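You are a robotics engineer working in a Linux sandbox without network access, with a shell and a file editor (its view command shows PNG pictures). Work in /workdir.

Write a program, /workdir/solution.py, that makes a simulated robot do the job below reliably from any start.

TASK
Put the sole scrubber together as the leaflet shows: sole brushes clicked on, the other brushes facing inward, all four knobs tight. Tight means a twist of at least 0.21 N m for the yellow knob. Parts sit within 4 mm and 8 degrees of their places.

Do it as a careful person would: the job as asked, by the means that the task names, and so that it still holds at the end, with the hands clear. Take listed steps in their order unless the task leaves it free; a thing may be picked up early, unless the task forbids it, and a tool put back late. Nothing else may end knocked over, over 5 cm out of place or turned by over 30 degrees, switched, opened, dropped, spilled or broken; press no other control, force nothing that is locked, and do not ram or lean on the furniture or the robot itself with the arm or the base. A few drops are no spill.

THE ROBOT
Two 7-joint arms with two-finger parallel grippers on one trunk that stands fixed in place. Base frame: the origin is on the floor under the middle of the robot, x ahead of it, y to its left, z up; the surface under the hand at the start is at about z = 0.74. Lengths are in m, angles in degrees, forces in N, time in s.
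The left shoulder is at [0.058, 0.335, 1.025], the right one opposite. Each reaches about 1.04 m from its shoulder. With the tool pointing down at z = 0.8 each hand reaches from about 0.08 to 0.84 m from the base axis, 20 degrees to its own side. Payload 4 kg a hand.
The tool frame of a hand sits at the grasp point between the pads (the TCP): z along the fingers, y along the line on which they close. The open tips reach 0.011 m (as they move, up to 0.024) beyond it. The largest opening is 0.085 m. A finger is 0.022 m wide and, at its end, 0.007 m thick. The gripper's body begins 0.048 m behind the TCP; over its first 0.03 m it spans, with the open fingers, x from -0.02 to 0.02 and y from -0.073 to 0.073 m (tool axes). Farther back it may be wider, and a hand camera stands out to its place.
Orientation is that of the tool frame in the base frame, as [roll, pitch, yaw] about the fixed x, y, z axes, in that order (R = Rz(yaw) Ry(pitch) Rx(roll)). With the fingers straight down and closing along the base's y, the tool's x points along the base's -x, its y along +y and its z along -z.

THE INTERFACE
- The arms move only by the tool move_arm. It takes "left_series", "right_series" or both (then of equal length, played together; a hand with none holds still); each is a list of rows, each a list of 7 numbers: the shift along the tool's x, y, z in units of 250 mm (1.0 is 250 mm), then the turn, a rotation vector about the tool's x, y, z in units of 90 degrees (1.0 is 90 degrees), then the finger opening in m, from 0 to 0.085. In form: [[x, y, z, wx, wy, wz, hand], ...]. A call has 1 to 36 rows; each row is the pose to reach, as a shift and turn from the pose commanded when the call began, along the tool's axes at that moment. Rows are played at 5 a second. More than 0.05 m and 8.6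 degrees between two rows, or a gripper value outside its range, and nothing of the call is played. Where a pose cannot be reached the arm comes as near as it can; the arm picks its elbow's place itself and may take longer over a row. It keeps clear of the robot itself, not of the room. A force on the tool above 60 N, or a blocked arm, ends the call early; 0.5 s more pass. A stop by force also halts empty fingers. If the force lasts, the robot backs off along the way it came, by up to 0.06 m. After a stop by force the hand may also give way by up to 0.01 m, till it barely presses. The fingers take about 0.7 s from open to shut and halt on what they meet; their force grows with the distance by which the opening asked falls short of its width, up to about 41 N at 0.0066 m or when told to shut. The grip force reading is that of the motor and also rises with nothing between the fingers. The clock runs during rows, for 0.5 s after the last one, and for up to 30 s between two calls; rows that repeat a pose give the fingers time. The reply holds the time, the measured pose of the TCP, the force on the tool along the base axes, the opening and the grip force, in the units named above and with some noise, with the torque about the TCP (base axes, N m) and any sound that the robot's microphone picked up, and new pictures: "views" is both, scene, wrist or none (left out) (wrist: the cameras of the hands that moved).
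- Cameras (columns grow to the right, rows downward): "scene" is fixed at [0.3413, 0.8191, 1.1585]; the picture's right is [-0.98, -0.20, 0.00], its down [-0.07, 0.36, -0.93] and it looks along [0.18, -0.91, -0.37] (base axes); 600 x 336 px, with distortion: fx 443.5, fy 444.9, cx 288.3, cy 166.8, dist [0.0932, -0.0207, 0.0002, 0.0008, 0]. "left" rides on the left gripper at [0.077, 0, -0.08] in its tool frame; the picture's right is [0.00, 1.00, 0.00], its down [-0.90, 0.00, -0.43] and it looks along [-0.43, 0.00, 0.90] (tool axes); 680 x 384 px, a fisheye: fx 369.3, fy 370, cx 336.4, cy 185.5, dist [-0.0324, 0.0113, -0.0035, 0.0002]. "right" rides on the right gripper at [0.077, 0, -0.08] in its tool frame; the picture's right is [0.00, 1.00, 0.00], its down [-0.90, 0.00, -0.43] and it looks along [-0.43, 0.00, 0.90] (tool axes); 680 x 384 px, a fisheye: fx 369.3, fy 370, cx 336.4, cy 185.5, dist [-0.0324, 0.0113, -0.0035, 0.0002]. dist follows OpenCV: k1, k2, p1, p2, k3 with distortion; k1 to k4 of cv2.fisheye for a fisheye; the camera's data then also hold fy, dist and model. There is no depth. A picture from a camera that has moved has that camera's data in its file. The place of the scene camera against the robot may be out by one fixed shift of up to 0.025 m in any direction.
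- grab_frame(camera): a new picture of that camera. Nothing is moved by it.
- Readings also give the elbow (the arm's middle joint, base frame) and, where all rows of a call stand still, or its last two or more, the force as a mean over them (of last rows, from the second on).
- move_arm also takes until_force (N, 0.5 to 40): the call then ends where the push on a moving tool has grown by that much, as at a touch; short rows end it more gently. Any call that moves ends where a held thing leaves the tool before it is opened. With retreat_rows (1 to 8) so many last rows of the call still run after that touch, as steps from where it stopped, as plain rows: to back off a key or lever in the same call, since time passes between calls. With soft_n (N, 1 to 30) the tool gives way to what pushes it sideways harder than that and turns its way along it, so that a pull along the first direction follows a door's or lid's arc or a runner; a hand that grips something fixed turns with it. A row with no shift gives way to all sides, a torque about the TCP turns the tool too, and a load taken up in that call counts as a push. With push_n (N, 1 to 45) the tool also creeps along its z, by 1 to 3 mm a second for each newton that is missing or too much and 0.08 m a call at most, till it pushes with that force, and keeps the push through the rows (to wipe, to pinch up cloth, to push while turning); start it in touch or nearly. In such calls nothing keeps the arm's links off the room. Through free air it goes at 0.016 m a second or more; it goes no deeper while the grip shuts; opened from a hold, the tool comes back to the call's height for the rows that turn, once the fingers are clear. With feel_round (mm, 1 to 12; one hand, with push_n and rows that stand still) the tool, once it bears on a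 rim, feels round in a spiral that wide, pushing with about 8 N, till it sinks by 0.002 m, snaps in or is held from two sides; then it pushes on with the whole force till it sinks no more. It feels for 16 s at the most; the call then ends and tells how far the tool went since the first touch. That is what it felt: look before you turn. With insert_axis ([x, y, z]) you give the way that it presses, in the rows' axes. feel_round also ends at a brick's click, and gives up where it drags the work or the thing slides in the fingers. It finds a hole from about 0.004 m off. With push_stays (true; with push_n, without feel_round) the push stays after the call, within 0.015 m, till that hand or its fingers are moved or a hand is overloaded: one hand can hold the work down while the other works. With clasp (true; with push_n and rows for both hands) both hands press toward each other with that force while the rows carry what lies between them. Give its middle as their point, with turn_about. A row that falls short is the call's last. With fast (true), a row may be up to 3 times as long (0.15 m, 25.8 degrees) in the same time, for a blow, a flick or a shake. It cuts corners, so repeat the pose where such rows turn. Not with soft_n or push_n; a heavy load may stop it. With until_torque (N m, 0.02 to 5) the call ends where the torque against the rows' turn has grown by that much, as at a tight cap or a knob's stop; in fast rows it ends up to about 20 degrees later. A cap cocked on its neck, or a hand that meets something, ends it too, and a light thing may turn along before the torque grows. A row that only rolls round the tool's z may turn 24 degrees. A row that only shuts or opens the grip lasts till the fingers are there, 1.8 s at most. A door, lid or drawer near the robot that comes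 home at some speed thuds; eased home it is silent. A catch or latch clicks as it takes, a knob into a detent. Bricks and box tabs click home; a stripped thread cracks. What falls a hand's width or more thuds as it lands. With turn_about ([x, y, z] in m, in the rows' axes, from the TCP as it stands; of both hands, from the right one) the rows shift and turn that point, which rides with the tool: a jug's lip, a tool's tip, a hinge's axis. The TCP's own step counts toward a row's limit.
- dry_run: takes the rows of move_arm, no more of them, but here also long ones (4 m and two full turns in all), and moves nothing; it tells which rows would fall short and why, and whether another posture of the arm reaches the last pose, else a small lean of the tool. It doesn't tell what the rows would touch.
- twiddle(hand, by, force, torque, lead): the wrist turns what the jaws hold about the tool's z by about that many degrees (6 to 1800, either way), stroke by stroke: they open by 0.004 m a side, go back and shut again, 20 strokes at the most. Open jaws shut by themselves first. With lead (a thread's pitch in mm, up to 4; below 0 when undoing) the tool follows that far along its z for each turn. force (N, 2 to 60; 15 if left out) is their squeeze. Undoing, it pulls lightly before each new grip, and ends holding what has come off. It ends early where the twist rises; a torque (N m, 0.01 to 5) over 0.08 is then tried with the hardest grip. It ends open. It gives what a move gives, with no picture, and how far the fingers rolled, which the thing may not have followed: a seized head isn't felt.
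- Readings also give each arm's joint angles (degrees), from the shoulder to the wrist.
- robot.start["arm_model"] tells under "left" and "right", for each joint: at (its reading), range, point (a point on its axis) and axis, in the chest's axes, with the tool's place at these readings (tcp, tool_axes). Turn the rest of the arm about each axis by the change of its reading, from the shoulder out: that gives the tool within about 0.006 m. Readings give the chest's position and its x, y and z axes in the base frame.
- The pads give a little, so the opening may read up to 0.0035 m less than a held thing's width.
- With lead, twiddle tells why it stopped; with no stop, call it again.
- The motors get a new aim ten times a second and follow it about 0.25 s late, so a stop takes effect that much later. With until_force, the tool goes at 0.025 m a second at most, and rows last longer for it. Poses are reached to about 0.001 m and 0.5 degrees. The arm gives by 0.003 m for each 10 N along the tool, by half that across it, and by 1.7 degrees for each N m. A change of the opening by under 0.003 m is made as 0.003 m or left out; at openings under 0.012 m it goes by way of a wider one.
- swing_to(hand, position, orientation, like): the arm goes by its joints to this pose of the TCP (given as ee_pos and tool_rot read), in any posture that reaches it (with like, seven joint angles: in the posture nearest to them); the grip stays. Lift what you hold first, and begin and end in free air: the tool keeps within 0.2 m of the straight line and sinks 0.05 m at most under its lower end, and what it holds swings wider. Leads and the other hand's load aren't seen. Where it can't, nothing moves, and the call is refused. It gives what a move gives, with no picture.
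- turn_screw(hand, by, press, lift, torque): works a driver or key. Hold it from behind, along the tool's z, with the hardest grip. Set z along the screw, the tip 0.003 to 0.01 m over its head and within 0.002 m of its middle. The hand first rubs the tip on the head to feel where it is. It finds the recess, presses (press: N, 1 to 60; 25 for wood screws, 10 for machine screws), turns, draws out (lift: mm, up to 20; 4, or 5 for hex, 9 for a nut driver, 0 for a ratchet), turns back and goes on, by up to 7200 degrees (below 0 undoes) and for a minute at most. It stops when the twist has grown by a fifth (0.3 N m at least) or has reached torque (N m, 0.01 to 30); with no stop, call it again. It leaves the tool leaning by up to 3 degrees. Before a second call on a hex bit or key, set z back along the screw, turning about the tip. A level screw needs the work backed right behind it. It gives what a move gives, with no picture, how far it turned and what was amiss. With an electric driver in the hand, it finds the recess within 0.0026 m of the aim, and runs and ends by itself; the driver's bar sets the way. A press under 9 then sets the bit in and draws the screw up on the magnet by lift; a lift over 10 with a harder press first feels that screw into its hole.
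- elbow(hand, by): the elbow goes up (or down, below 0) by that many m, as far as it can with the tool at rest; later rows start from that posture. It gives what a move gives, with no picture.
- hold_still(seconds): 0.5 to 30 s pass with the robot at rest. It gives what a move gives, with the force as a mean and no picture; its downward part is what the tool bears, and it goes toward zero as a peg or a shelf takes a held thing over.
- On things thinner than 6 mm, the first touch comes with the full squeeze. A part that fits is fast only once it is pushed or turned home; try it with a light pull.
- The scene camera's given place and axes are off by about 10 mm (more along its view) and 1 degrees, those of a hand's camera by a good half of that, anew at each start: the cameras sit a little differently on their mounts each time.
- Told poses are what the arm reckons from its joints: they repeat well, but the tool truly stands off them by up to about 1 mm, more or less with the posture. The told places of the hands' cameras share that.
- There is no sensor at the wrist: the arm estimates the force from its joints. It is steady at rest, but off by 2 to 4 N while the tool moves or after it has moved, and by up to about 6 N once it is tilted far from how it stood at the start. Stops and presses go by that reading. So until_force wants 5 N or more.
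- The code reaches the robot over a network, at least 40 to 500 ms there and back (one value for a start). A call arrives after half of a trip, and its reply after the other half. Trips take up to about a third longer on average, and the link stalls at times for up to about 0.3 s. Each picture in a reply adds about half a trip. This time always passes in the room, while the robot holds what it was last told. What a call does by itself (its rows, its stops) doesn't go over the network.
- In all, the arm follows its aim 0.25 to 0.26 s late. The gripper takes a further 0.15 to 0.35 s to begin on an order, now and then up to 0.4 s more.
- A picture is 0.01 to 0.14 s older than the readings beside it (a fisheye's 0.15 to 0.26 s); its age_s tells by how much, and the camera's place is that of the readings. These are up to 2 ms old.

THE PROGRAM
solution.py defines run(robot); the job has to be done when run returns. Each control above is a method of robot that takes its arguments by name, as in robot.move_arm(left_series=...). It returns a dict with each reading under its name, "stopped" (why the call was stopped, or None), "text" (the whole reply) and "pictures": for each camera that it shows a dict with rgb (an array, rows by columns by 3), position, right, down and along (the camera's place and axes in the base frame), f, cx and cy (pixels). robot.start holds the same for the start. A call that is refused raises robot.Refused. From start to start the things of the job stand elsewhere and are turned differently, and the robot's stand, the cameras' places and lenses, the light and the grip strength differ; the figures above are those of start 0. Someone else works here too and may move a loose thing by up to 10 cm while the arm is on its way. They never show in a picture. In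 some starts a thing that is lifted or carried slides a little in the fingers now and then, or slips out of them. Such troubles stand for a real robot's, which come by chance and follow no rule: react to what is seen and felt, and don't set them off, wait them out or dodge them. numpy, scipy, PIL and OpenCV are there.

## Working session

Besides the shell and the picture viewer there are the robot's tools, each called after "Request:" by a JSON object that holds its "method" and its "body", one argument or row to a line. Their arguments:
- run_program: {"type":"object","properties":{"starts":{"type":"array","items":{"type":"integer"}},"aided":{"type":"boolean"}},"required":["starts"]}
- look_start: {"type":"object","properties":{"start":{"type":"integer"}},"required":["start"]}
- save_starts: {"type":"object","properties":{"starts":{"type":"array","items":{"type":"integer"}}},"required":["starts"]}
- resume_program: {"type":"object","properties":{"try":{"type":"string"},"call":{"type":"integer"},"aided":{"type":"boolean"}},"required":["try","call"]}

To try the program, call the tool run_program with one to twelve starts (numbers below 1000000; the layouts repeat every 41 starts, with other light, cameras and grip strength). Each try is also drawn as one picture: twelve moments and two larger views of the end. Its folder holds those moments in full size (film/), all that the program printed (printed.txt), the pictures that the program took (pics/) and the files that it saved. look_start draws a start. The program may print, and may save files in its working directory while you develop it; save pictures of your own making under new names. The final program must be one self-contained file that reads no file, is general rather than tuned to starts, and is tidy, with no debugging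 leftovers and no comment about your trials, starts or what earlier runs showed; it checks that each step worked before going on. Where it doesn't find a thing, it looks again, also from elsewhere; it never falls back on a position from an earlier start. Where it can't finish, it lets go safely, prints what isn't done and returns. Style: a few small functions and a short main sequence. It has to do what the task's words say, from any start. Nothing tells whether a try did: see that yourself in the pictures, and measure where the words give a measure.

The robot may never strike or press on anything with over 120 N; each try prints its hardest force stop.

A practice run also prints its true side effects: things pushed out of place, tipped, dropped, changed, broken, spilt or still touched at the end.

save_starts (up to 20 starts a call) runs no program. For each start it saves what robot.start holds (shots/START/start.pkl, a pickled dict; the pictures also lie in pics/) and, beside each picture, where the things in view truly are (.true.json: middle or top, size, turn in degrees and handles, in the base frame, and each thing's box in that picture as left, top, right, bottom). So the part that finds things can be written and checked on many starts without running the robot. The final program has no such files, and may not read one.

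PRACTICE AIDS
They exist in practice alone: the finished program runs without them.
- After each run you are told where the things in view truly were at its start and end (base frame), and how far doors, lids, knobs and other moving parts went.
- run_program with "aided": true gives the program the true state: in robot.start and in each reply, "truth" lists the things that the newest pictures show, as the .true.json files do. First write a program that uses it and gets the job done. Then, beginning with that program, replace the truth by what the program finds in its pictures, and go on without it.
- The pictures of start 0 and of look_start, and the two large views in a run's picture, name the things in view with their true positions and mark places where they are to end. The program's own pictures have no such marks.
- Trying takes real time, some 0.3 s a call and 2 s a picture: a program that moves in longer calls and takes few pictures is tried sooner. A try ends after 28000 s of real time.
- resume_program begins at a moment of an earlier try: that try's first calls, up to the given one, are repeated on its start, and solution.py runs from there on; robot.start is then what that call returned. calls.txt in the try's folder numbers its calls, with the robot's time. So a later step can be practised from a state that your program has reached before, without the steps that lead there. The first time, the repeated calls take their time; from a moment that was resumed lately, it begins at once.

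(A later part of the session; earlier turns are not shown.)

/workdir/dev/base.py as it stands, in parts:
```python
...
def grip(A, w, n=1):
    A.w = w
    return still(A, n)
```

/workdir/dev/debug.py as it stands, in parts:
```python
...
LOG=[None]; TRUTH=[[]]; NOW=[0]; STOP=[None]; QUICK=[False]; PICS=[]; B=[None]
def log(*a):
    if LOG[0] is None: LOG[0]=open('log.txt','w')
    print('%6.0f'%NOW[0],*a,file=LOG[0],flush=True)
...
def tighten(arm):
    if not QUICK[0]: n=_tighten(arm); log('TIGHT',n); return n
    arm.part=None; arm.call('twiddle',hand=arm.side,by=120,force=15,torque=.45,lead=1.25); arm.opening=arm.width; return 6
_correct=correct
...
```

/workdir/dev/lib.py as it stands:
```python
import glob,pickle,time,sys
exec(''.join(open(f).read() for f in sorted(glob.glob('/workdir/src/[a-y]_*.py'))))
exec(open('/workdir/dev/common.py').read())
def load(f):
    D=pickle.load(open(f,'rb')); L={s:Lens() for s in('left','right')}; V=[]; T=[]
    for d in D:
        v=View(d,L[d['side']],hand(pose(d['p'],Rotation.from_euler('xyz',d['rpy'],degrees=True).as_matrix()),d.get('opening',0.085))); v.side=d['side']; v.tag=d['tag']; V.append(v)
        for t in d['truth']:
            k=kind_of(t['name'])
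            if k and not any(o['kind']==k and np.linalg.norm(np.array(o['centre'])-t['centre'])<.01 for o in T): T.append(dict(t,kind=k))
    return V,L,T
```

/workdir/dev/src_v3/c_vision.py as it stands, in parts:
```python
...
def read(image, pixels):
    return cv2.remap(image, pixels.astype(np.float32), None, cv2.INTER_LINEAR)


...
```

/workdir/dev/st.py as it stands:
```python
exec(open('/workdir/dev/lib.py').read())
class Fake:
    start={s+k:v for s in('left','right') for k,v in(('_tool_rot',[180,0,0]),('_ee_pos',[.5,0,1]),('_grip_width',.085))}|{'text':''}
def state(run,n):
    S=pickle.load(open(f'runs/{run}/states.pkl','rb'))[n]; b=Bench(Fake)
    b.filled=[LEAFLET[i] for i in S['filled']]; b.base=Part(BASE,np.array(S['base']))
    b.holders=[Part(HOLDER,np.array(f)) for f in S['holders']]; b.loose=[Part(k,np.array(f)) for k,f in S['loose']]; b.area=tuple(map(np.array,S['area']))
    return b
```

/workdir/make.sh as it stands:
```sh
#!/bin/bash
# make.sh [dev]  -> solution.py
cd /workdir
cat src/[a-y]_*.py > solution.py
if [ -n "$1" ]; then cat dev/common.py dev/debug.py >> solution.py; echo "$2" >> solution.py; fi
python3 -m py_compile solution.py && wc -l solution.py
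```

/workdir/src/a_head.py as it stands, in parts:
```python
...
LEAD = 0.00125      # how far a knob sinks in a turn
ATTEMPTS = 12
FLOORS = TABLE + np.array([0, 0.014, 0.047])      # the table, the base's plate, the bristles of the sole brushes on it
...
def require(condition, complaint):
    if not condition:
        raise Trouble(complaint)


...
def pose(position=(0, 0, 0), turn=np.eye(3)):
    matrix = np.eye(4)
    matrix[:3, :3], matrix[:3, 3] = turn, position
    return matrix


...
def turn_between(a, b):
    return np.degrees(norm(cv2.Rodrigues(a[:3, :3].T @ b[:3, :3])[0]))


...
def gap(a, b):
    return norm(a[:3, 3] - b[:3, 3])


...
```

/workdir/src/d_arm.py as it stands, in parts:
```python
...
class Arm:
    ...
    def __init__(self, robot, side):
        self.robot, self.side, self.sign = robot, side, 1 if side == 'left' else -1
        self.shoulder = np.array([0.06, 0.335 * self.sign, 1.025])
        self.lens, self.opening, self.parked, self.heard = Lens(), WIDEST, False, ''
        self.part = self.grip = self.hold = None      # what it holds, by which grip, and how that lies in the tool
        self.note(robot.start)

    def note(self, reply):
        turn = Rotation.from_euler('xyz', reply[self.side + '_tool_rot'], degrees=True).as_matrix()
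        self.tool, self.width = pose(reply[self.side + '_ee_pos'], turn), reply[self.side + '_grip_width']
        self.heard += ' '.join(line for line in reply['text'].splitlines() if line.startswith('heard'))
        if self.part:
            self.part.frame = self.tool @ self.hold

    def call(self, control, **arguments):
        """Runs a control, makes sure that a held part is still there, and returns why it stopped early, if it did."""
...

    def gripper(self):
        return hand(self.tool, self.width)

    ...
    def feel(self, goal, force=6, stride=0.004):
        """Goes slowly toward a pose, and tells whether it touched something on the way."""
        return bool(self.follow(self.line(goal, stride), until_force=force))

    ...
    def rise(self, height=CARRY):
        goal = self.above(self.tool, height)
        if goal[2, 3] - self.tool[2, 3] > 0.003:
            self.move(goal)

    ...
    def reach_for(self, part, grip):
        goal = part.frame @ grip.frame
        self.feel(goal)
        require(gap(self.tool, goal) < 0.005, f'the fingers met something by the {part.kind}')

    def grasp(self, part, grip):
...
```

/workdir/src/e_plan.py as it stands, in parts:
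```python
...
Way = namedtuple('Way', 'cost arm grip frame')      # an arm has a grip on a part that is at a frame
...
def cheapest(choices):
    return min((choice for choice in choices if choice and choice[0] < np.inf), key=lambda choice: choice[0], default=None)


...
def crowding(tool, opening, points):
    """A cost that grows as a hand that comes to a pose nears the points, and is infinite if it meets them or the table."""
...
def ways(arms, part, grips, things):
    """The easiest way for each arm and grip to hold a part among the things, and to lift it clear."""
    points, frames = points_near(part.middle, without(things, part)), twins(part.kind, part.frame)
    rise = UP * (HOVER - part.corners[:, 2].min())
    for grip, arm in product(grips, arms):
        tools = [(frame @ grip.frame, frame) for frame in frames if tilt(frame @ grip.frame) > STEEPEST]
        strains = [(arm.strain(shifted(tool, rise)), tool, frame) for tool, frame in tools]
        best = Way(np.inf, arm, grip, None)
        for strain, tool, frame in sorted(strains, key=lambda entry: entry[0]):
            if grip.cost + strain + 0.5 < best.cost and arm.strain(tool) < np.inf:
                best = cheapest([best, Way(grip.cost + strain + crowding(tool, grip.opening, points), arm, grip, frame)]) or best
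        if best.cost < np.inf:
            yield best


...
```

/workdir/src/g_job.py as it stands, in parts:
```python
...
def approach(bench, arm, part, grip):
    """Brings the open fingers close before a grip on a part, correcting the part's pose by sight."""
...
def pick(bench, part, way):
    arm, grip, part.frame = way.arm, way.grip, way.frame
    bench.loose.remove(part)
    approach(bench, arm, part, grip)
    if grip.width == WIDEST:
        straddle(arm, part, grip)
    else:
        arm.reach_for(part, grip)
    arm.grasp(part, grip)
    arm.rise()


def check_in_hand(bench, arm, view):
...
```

View /workdir/dev/a.png

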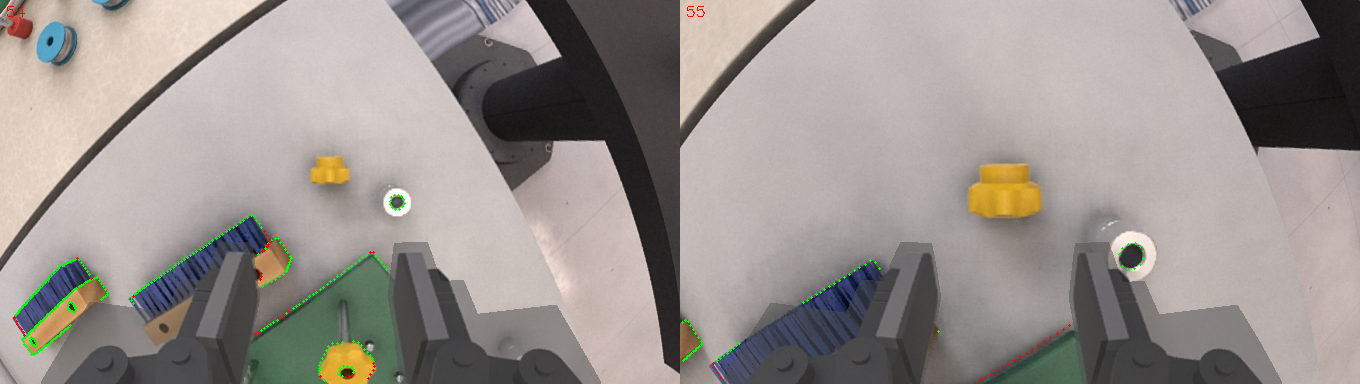

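```bash
cd /workdir; python3 - <<'E'
def sub(f,a,b):
    s=open(f).read(); assert s.count(a)==1,(f,a,s.count(a)); open(f,'w').write(s.replace(a,b))
f='src/d_arm.py'
sub(f,'''        self.note(robot.start)
''','''        self.mishaps = []      # poses at which it failed to pick something up
        self.note(robot.start)
''')
sub(f,'''    def gripper(self):''','''    def doubt(self, tool):
        """A cost for each time that a grip failed at about this pose."""
        return 3 * sum(gap(tool, other) < 0.007 and turn_between(tool, other) < 8 for other in self.mishaps)

    def gripper(self):''')
sub(f,'''        self.feel(goal)
        require(gap(self.tool, goal) < 0.005, f'the fingers met''','''        if self.feel(goal) and gap(self.tool, goal) > 0.002:
            self.feel(goal, 8, 0.002)
        require(gap(self.tool, goal) < 0.005, f'the fingers met''')
sub('src/e_plan.py','''                best = cheapest([best, Way(grip.cost + strain + crowding(tool, grip.opening, points), arm, grip, frame)]) or best
''','''                cost = grip.cost + strain + crowding(tool, grip.opening, points) + arm.doubt(tool)
                best = cheapest([best, Way(cost, arm, grip, frame)]) or best
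''')
f='src/g_job.py'
sub(f,'''    bench.loose.remove(part)
    approach(bench, arm, part, grip)
''','''    bench.loose.remove(part)
    arm.mishaps.append(part.frame @ grip.frame)
    approach(bench, arm, part, grip)
''')
sub(f,'''    arm.grasp(part, grip)
    arm.rise()
''','''    arm.grasp(part, grip)
    arm.mishaps.pop()
    arm.rise()
''')
sub('src/a_head.py','ATTEMPTS = 12','ATTEMPTS = 16')
E
cat > /tmp/t.py <<'E'
exec(open('/workdir/dev/st.py').read())
import cProfile,pstats
P=pickle.load(open('runs/036_start20/pics.pkl','rb')); print(P[14].keys(), P[14]['rgb'] is None)
E
python3 /tmp/t.py; cat dev/t13.py | head -40
```

```text
dict_keys(['position', 'right', 'down', 'along', 'f', 'cx', 'cy', 'fy', 'dist', 'model', 'age_s', 'rgb', 'side', 'truth', 'n', 'tool', 'width', 'offset', 'white', 'things']) True
exec(open('/workdir/dev/off.py').read())
if 1:
  only=[a[1:] for a in sys.argv[1:] if a[0]=='+']
  for a in sys.argv[1:]:
    if a[0]=='+': continue
    V,T,known=scene(a); o=[]; t0=time.time()
    for k in COUNT:
        if only and not any(w in k for w in only): continue
        n=COUNT[k]-sum(p.kind==k for p in known); pl=known[0].corners[:,:2]; F=find(k,n,V,known,RESTS[k],[WHOLE_BENCH]+[Patch(f,pl.min(0)-.03,pl.max(0)+.03) for f in FLOORS[1:]]); known+=F
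        if len(F)<n: o.append('MISSING %s (%d in truth)'%(k,sum(t['kind']==k for t in T)))
        for p in F:
            e,y,t=error(p,T); bad=norm(e)>3.5 or abs(t)>8 or (k in(TOE,) and abs(y)>8)
            if bad or tilt(p.frame)>1 or p.match<.7: o.append('%s%s t%.0f: %s M%.2f'%('BAD ' if bad else '',k,tilt(p.frame),err(p,T),merit(p,V)))
    print(a,'%.0fs'%(time.time()-t0),*['\n    '+x for x in o],flush=True)
```

```bash
cd /workdir; python3 - <<'E'
s=open('dev/debug.py').read()
s=s.replace("arm.part=None; arm.call('twiddle',hand=arm.side,by=120,force=15,torque=.45,lead=1.25); arm.opening=arm.width; return 6","arm.part=None; arm.heard=''; arm.call('twiddle',hand=arm.side,by=60,force=15,torque=.45,lead=1.25); arm.opening=arm.width; require('thud' not in arm.heard,'a knob came off its post'); return 6")
s=s.replace("def log(*a):\n","T0=time.time()\ndef log(*a):\n    if a[0] in('STOCK','END','take_stock','fill_next_seat'): a=(a[0],'real %.0f cpu %.0f'%(time.time()-T0,time.process_time()),*a[1:])\n")
open('dev/debug.py','w').write(s)
E
cat > dev/ev.sh <<'E'
#!/bin/bash
# ev.sh RUNPREFIX : notable events of runs
cd /workdir
for r in runs/$1*; do echo "== $r $(grep END $r/log.txt | head -1)"; grep -h "TROUBLE\|OFF_POST\|REFUSED\|AGAINST\|^ *[0-9]* \(relocate\|slide \|drag_base\|hand_over\)\|SLID.*False\|feel_round\|ODD\|TIGHT\|Traceback" $r/log.txt | sed 's/#[0-9]* move_ . {.push_n.: \([0-9]*\), .feel_round.*/round\1/' | cut -c1-90 | sed 's/  */ /g' | paste -sd'|'; done
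E
chmod +x dev/ev.sh; ./make.sh dev "QUICK[0]=True; ATTEMPTS=6"
```

```text
1690 solution.py
```

Request:
{"method": "run_program", "body": {
  "starts": [42,44,46,51],
  "aided": true
}}

```text
start 42: the program ran to its end; ended at 837 s after 397 calls; force stops 0; side effects: none; picture: runs/041_start42/film.png
truly, at the start (base frame, m): scrubber base middle [0.622, 0.027, 0.792], turned -170.0 degrees; red toe brush middle [0.458, 0.226, 0.757], turned -172.0 degrees; blue side brush middle [0.637, -0.157, 0.76], turned -91.0 degrees; blue side brush middle [0.631, -0.259, 0.76], turned 76.0 degrees; spacer sleeve middle [0.427, -0.007, 0.759], turned -18.0 degrees; spacer sleeve middle [0.401, -0.107, 0.759], turned 128.0 degrees; spacer sleeve middle [0.531, -0.135, 0.759], turned -1.0 degrees; spacer sleeve middle [0.374, 0.2, 0.759], turned 34.0 degrees; black sole brush middle [0.66, 0.199, 0.758], turned -88.0 degrees; cream sole brush middle [0.619, 0.314, 0.758], turned 98.0 degrees; black sole brush middle [0.642, 0.252, 0.758], turned -83.0 degrees; yellow knob middle [0.43, 0.339, 0.75], turned 26.0 degrees; yellow knob middle [0.37, 0.343, 0.75], turned 171.0 degrees; yellow knob middle [0.51, -0.217, 0.75], turned 22.0 degrees; yellow knob middle [0.407, 0.105, 0.75], turned 27.0 degrees; red tape gun middle [0.547, 0.474, 0.769], turned 10.0 degrees
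truly, at the end (base frame, m): scrubber base middle [0.583, 0.04, 0.792], turned -156.0 degrees; red toe brush middle [0.616, -0.036, 0.8], turned -156.0 degrees; blue side brush middle [0.652, 0.083, 0.813], turned -156.0 degrees; blue side brush middle [0.505, 0.019, 0.813], turned 24.0 degrees; spacer sleeve middle [0.644, 0.137, 0.774], turned 30.0 degrees; spacer sleeve middle [0.513, -0.034, 0.773], turned -7.0 degrees; spacer sleeve middle [0.471, 0.061, 0.774], turned 31.0 degrees; black sole brush middle [0.535, 0.033, 0.772], turned -156.0 degrees; cream sole brush middle [0.578, 0.051, 0.772], turned 24.0 degrees; black sole brush middle [0.621, 0.07, 0.772], turned -156.0 degrees; yellow knob middle [0.644, 0.137, 0.85], turned -67.0 degrees; yellow knob middle [0.685, 0.041, 0.85], turned -66.0 degrees; yellow knob middle [0.471, 0.061, 0.85], turned -7.0 degrees; yellow knob middle [0.513, -0.034, 0.85], turned 173.0 degrees; short white post middle [0.515, -0.51, 0.764], turned 90.0 degrees; red tape gun middle [0.547, 0.474, 0.769], turned 10.0 degrees
The scrubber is together.

start 44: the program ran to its end; ended at 879 s after 391 calls; force stops 0; side effects: none; picture: runs/041_start44/film.png
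truly, at the start (base frame, m): scrubber base middle [0.628, -0.02, 0.792], turned -90.0 degrees; red toe brush middle [0.45, -0.013, 0.756], turned -75.0 degrees; blue side brush middle [0.731, -0.299, 0.76], turned 159.0 degrees; blue side brush middle [0.604, -0.32, 0.76], turned -31.0 degrees; spacer sleeve middle [0.455, 0.078, 0.759], turned 128.0 degrees; spacer sleeve middle [0.467, -0.122, 0.759], turned 3.0 degrees; spacer sleeve middle [0.454, -0.269, 0.759], turned -34.0 degrees; spacer sleeve middle [0.694, -0.184, 0.759], turned 38.0 degrees; black sole brush middle [0.783, -0.088, 0.758], turned 173.0 degrees; cream sole brush middle [0.69, 0.273, 0.758], turned 77.0 degrees; black sole brush middle [0.696, 0.178, 0.758], turned -114.0 degrees; yellow knob middle [0.441, 0.173, 0.75], turned -27.0 degrees; yellow knob middle [0.493, 0.238, 0.75], turned -57.0 degrees; yellow knob middle [0.6, -0.184, 0.75], turned -141.0 degrees; yellow knob middle [0.471, -0.219, 0.75], turned 178.0 degrees
truly, at the end (base frame, m): scrubber base middle [0.628, -0.02, 0.792], turned -90.0 degrees; red toe brush middle [0.712, -0.02, 0.8], turned -90.0 degrees; blue side brush middle [0.615, -0.1, 0.813], turned 90.0 degrees; blue side brush middle [0.617, 0.06, 0.813], turned -90.0 degrees; spacer sleeve middle [0.668, 0.074, 0.773], turned 8.0 degrees; spacer sleeve middle [0.564, 0.075, 0.773], turned 33.0 degrees; spacer sleeve middle [0.564, -0.115, 0.773], turned 146.0 degrees; spacer sleeve middle [0.668, -0.114, 0.773], turned 37.0 degrees; black sole brush middle [0.616, -0.067, 0.772], turned -90.0 degrees; cream sole brush middle [0.616, -0.02, 0.772], turned 90.0 degrees; black sole brush middle [0.616, 0.027, 0.772], turned -90.0 degrees; yellow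 knob middle [0.668, 0.074, 0.85], turned 0.0 degrees; yellow knob middle [0.564, 0.074, 0.85], turned -61.0 degrees; yellow knob middle [0.668, -0.114, 0.85], turned -120.0 degrees; yellow knob middle [0.564, -0.114, 0.85], turned -180.0 degrees; short white post middle [0.565, -0.56, 0.764], turned 90.0 degrees
truly, parts that move: brown carton right bottom flap turns from 90 (shut) to 0 (open) degrees: -0 at the start, -0 to -0 on the way, -0 at the end
The scrubber is together.

start 46: the program ran to its end; ended at 1484 s after 676 calls; force stops 0; side effects: none; picture: runs/041_start46/film.png
truly, at the start (base frame, m): scrubber base middle [0.678, 0.03, 0.792], turned -90.0 degrees; red toe brush middle [0.604, 0.265, 0.786], turned -90.0 degrees; blue side brush middle [0.73, -0.168, 0.76], turned -98.0 degrees; blue side brush middle [0.637, -0.297, 0.76], turned -148.0 degrees; spacer sleeve middle [0.528, 0.256, 0.759], turned -43.0 degrees; spacer sleeve middle [0.521, 0.147, 0.759], turned 156.0 degrees; spacer sleeve middle [0.532, -0.208, 0.759], turned 11.0 degrees; spacer sleeve middle [0.49, -0.12, 0.759], turned -165.0 degrees; black sole brush middle [0.713, 0.186, 0.758], turned -100.0 degrees; cream sole brush middle [0.762, 0.334, 0.758], turned -94.0 degrees; black sole brush middle [0.771, 0.278, 0.758], turned -96.0 degrees; yellow knob middle [0.478, 0.26, 0.75], turned 112.0 degrees; yellow knob middle [0.493, 0.201, 0.75], turned 119.0 degrees; yellow knob middle [0.484, 0.004, 0.75], turned -32.0 degrees; yellow knob middle [0.581, -0.177, 0.75], turned 174.0 degrees; lace spool middle [0.635, -0.44, 0.752], turned 90.0 degrees
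truly, at the end (base frame, m): scrubber base middle [0.655, 0.032, 0.792], turned -91.0 degrees; red toe brush middle [0.735, 0.032, 0.8], turned -91.0 degrees; blue side brush middle [0.643, 0.112, 0.813], turned -91.0 degrees; blue side brush middle [0.643, -0.048, 0.813], turned 89.0 degrees; spacer sleeve middle [0.592, 0.127, 0.774], turned -103.0 degrees; spacer sleeve middle [0.694, -0.062, 0.773], turned 125.0 degrees; spacer sleeve middle [0.59, -0.061, 0.773], turned -20.0 degrees; spacer sleeve middle [0.696, 0.126, 0.773], turned 104.0 degrees; black sole brush middle [0.642, -0.015, 0.772], turned 89.0 degrees; cream sole brush middle [0.643, 0.032, 0.772], turned -91.0 degrees; black sole brush middle [0.643, 0.079, 0.772], turned -91.0 degrees; yellow knob middle [0.592, 0.126, 0.85], turned 119.0 degrees; yellow knob middle [0.696, 0.125, 0.85], turned 59.0 degrees; yellow knob middle [0.59, -0.062, 0.85], turned -121.0 degrees; yellow knob middle [0.694, -0.063, 0.85], turned 119.0 degrees; short white post middle [0.615, -0.51, 0.764], turned 90.0 degrees
truly, parts that move: brown carton right bottom flap turns from 90 (shut) to 0 (open) degrees: -0 at the start, -0 to -0 on the way, -0 at the end
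the black sole brush slipped out of the fingers
the toe brush slipped out of the fingers
the base is not where it was
the knob does not go into its place
The scrubber is together.

start 51: the program ran to its end; ended at 1259 s after 547 calls; force stops 0; side effects: none; picture: runs/041_start51/film.png
truly, at the start (base frame, m): scrubber base middle [0.737, -0.021, 0.792], turned -94.0 degrees; red toe brush middle [0.591, 0.285, 0.757], turned 174.0 degrees; blue side brush middle [0.73, -0.215, 0.76], turned -98.0 degrees; blue side brush middle [0.775, -0.327, 0.76], turned -116.0 degrees; spacer sleeve middle [0.557, -0.12, 0.759], turned -62.0 degrees; spacer sleeve middle [0.538, 0.085, 0.759], turned -83.0 degrees; spacer sleeve middle [0.57, -0.009, 0.759], turned 163.0 degrees; spacer sleeve middle [0.571, 0.14, 0.759], turned -76.0 degrees; black sole brush middle [0.731, 0.14, 0.758], turned -84.0 degrees; cream sole brush middle [0.785, 0.284, 0.758], turned 102.0 degrees; black sole brush middle [0.749, 0.203, 0.758], turned -90.0 degrees; yellow knob middle [0.488, 0.11, 0.75], turned 159.0 degrees; yellow knob middle [0.498, 0.198, 0.75], turned -33.0 degrees; yellow knob middle [0.522, 0.002, 0.75], turned -172.0 degrees; yellow knob middle [0.517, -0.183, 0.75], turned 103.0 degrees; lace spool middle [0.635, -0.49, 0.752], turned 90.0 degrees
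truly, at the end (base frame, m): scrubber base middle [0.655, -0.014, 0.792], turned -94.0 degrees; red toe brush middle [0.735, -0.02, 0.8], turned -94.0 degrees; blue side brush middle [0.637, -0.093, 0.813], turned 86.0 degrees; blue side brush middle [0.649, 0.067, 0.813], turned -94.0 degrees; spacer sleeve middle [0.598, 0.084, 0.773], turned -158.0 degrees; spacer sleeve middle [0.688, -0.111, 0.773], turned 89.0 degrees; spacer sleeve middle [0.585, -0.104, 0.774], turned 129.0 degrees; spacer sleeve middle [0.702, 0.077, 0.773], turned -1.0 degrees; black sole brush middle [0.646, 0.034, 0.772], turned 86.0 degrees; cream sole brush middle [0.643, -0.013, 0.772], turned 86.0 degrees; black sole brush middle [0.639, -0.06, 0.772], turned -94.0 degrees; yellow knob middle [0.598, 0.084, 0.85], turned 176.0 degrees; yellow knob middle [0.701, 0.077, 0.85], turned -5.0 degrees; yellow knob middle [0.584, -0.103, 0.85], turned 116.0 degrees; yellow knob middle [0.688, -0.111, 0.85], turned 56.0 degrees; brown carton right bottom flap middle [0.558, 0.62, 0.744], turned to -0.0 degrees (shut 90.0, open 0.0)
truly, parts that move: brown carton right bottom flap turns from 90 (shut) to 0 (open) degrees: -0 at the start, -0 to -0 on the way, -0 at the end; brown carton back bottom flap turns from 90 (shut) to 0 (open) degrees: 0 at the start, 0 to 0 on the way, 0 at the end
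the base is not where it was
The scrubber is together.
```

```bash
cd /workdir; dev/ev.sh 041
```

```text
== runs/041_start42    837 END real 802 cpu 30
 ODD red toe brush [0.458, 0.226, 0.757] yaw -172.0 tilt 90| 97 drag_base| 263 hand_over right| 330 round8| 544 round8| 592 round8| 598 round8| 692 OFF_POST| 698 round8| 810 OFF_POST| 817 round8
== runs/041_start44    879 END real 814 cpu 31
 ODD red toe brush [0.45, -0.013, 0.756] yaw -75.0 tilt 90| 134 CHECK cream sole brush moved 0.0 0.1,-0.4,4.1 y0 t0 m0.28/47 AGAINST| 181 relocate black sole brush base| 268 CHECK black sole brush moved 0.0 0.0,-0.7,0.2 y-1 t0 m0.45/47 AGAINST| 308 hand_over left| 366 CHECK toe brush moved 0.0 -1.0,-1.3,1.0 y0 t-1 m0.27/141 AGAINST| 622 round8| 758 OFF_POST| 764 round8
== runs/041_start46   1484 END real 1510 cpu 155
 64 drag_base| 150 TROUBLE the black sole brush slipped out of the fingers| 307 relocate black sole brush base| 378 CHECK black sole brush moved 0.0 0.4,-1.4,0.5 y-0 t-1 m0.35/48 AGAINST| 406 TROUBLE the toe brush slipped out of the fingers| 563 CHECK base moved 0.0 1.4,3.0,0.0 y-0 t0 m0.31/72 AGAINST| 563 TROUBLE the base is not where it was| ODD red toe brush [0.727, 0.244, 0.756] yaw 87.0 tilt 90| 770 hand_over left| 1030 round8| 1069 round8| 1149 OFF_POST| 1155 round8| 1243 round8| 1244 SLID knob False [7. 0. 8.7] turn 0.7| 1266 round8| 1268 SLID knob False [ 7. -0.1 8.5] turn 0.3| 1290 round8| 1292 SLID knob False [ 7.3 -0. 8.3] turn 0.3| 1311 round8| 1312 SLID knob False [ 6.8 -0. 8.2] turn 0.2| 1313 TROUBLE the knob does not go into its place
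== runs/041_start51   1258 END real 1191 cpu 77
 ODD red toe brush [0.591, 0.285, 0.757] yaw 174.0 tilt 92| 99 relocate knob base| 138 relocate sleeve base| 170 relocate sleeve base| 211 relocate sleeve base| 252 drag_base| 431 hand_over left| 493 CHECK base moved 0.0 1.2,-1.6,0.0 y-0 t0 m0.38/56 AGAINST| 493 TROUBLE the base is not where it was| 712 round8| 912 round8| 964 round8| 971 round8| 1021 round8| 1029 round8| 1031 SLID side brush False [-1.6 -2.3 41.7] turn 2.9| 1062 round8
```

```bash
cd /workdir; cat > dev/cl.sh <<'E'
#!/bin/bash
awk -v a=$2 -v b=$3 '$1+0>=a&&$1+0<=b&&$1~/^[0-9]+$/' runs/$1/log.txt | sed 's/stopped in row \([0-9]*\) ([a-z]* hand): the force on the tool changed.*/TOUCH \1/; s/  */ /g; s/move_ //; s/.until_force.: /f/' | cut -c1-${4:-200}
E
chmod +x dev/cl.sh; dev/cl.sh 041_start46 1215 1247 420; echo; dev/cl.sh 041_start46 545 563;  dev/cl.sh 041_start51 480 493; dev/ev.sh 036 | grep -o "==.*\|round8" | uniq -c | paste -sd' '
```

```text
 1215 #558 r [0.5802, -0.1763, 0.8068] [-180, 0, -6] w 0.0425 F [0, 0, 0] J [0, 0, -23] 
 1218 #559 r {f6} [0.5805, -0.1772, 0.7673] [-180, 0, -6] w 0.0425 F [-1, 2, 1] J [0, 0, -22] 
 1220 #560 r [0.5806, -0.1772, 0.7675] [-180, 0, -6] w 0.0285 F [-1, 2, 1] J [0, 0, -22] 
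 1222 #561 r [0.5814, -0.1764, 0.8969] [-180, 0, -6] w 0.0285 F [0, 2, 0] J [0, 0, -22] 
 1222 mount knob
 1224 #562 r [0.6926, -0.0619, 0.8968] [180, 0, 0] w 0.0289 F [-1, 1, 0] J [0, 0, -23] 
 1224 #563 look r pic135
 1224 CHECK base moved 2.4 0.6,-0.4,0.0 y-0 t0 m0.82/108 
 1225 #564 r [0.6952, -0.063, 0.8851] [-180, 0, 0] w 0.0289 F [0, 2, -1] J [0, 0, -23] 
 1226 #565 r [0.6953, -0.0631, 0.8852] [-180, 0, 0] w 0.0289 F [1, 1, -1] J [0, 0, -23] 
 1226 #566 look r pic136
 1226 CHECK knob moved 7.3 8.6,-2.1,8.7 y-0 t-4 m0.68/34 
 1226 INHAND before 1.2,-2.0,8.7 y-0 t-4 m1.00/50 TAKEN
 1226 CHECK base moved 0.3 0.3,-0.3,0.0 y-0 t0 m0.98/92 
 1228 #567 r [0.6871, -0.063, 0.8816] [-180, 0, 0] w 0.0289 F [-1, 1, 1] J [0, 0, -23] 
 1228 slide_on right
 1229 #568 r {f6} [0.6874, -0.0627, 0.8809] [-180, 0, 0] w 0.0289 F [0, 1, 2] J [0, 0, -23] TOUCH 7
 1243 #569 r {'push_n': 8, 'feel_round': 4} [0.6944, -0.0629, 0.8762] [180, 0, 0] w 0.0285 F [1, 1, 0] J [0, 0, -23] stopped in row 4 (right hand): it sank and bears again, or is held from two sides; the commanded pose is now t ['the right tool went since the first touch: [0.0071, -0.0002, -0.0045]']
 1244 #570 r {f6} [0.6944, -0.0629, 0.8762] [180, 0, 0] w 0.0285 F [1, 1, 1] J [0, 0, -23] TOUCH 3
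 1244 SLID knob False [7. 0. 8.7] turn 0.7
 1245 #571 r [0.6947, -0.0629, 0.8856] [180, 0, 0] w 0.0285 F [0, 1, 1] J [0, 0, -23] 
 1245 show right
 1246 #572 r [0.6949, -0.0627, 0.8974] [180, 0, 0] w 0.0285 F [0, 1, 0] J [0, 0, -23] 
 1247 #573 r [0.6875, -0.0633, 0.8982] [-180, 0, 0] w 0.0285 F [1, 1, -1] J [0, 0, -23] 
 1247 #574 look r pic137
 1247 CHECK base moved 0.2 0.1,-0.4,0.0 y-0 t0 m0.98/90 

 546 #230 l [0.5949, 0.272, 0.9496] [172, 30, 86] w 0.032 F [0, 1, -1] J [1, -36, -59] 
 546 mount toe brush
 546 show left
 550 #231 l [0.579, 0.03, 0.989] [158, 0, 0] w 0.032 F [2, 2, 0] J [-15, -12, -19] 
 553 #232 swing r [0.5923, -0.1191, 1.094] [-135, 0, 0] w 0.085 F [0, 2, 0] J [-2, -45, 9] 
 553 #233 look r pic64
 553 CHECK toe brush moved 2.2 1.0,0.2,1.1 y1 t0 m0.98/86 
 553 INHAND before 0.3,-0.4,-0.3 y0 t-0 m0.73/119 
 557 #234 swing r [0.359, -0.5003, 1.0996] [-180, 0, -30] w 0.085 F [0, 2, 0] J [5, -1, 1] 
 560 #235 l [0.7391, 0.0379, 0.949] [-180, 30, 89] w 0.032 F [0, 1, -1] J [0, -30, -100] 
 560 #236 look l pic65
 560 CHECK base moved 2.6 1.4,3.0,0.0 y-0 t0 m0.86/90 
 562 #237 l [0.7409, 0.041, 0.9384] [180, 30, 90] w 0.032 F [0, 1, 0] J [1, -30, -100] 
 563 #238 l [0.74, 0.0407, 0.8729] [180, 30, 89] w 0.032 F [0, 1, -2] J [0, -30, -94] 
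 563 #239 look l pic66
 563 CHECK toe brush moved 0.0 -1.0,0.1,-0.4 y0 t0 m0.59/99 
 563 INHAND before -1.0,0.1,-0.4 y0 t0 m0.73/119 
 563 CHECK base moved 0.0 1.4,3.0,0.0 y-0 t0 m0.31/72 AGAINST
 563 TROUBLE the base is not where it was
 563 free_hands
 482 #212 swing l [0.566, 0.1229, 1.0803] [135, 0, 0] w 0.0853 F [-2, 2, -2] J [1, -46, 13] 
 482 #213 look l pic38
 482 CHECK toe brush moved 1.3 0.5,-1.2,-0.4 y-0 t0 m0.95/88 
 482 INHAND before 1.6,-1.3,-0.1 y-0 t0 m0.60/128 
 486 #214 swing l [0.3596, 0.5002, 1.1001] [180, 0, 30] w 0.0853 F [0, 3, 1] J [3, 0, 0] 
 490 #215 r [0.7367, -0.0575, 0.9491] [180, 30, -94] w 0.0319 F [-1, 0, -1] J [16, -43, -97] 
 490 #216 look r pic39
 490 CHECK base moved 1.3 1.2,-1.6,0.0 y-0 t0 m0.87/106 
 492 #217 r [0.7373, -0.0584, 0.9365] [180, 30, -94] w 0.0319 F [0, 1, -1] J [15, -43, -95] 
 493 #218 r [0.7376, -0.0591, 0.8734] [180, 30, -94] w 0.0319 F [-1, 0, -2] J [16, -46, -90] 
 493 #219 look r pic40
 493 CHECK toe brush moved 1.6 -0.8,0.4,0.2 y0 t-1 m0.67/94 
 493 INHAND before -0.9,-1.0,-0.6 y0 t-1 m0.60/128 
 493 CHECK base moved 0.0 1.2,-1.6,0.0 y-0 t0 m0.38/56 AGAINST
 493 TROUBLE the base is not where it was
 493 free_hands
      1 == runs/036_start20   1603 END       1 == runs/036_start22    923 END       4 round8       1 == runs/036_start25   1483 END       1 round8       1 == runs/036_start26    754 END       2 round8       1 == runs/036_start27   1217 END       6 round8       1 == runs/036_start28    743 END       5 round8
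```

```bash
cd /workdir; dev/cl.sh 041_start46 1247 1252 200; python3 dev/pic.py 041_start46 65 66 136 138; cp dev/a.png dev/b.png; python3 dev/pic.py 041_start51 39 40
```

```text
 1247 #573 r [0.6875, -0.0633, 0.8982] [-180, 0, 0] w 0.0285 F [1, 1, -1] J [0, 0, -23] 
 1247 #574 look r pic137
 1247 CHECK base moved 0.2 0.1,-0.4,0.0 y-0 t0 m0.98/90 
 1249 #575 r [0.6875, -0.0633, 0.8839] [-180, 0, 0] w 0.0285 F [0, 1, 1] J [0, 0, -23] 
 1250 #576 r [0.6867, -0.062, 0.885] [180, 0, -1] w 0.0285 F [0, 1, 0] J [0, 0, -24] 
 1250 #577 look r pic138
 1250 CHECK knob moved 0.0 7.0,-1.2,8.5 y-1 t0 m0.79/33 
 1250 INHAND before 7.0,-1.2,8.5 y-1 t0 m1.00/50 
 1250 CHECK base moved 0.2 0.3,-0.3,0.0 y-0 t0 m0.97/91 
 1251 #578 r [0.6876, -0.0636, 0.8818] [-180, 0, 0] w 0.0285 F [-1, 1, 0] J [0, 0, -23] 
 1251 slide_on right
```

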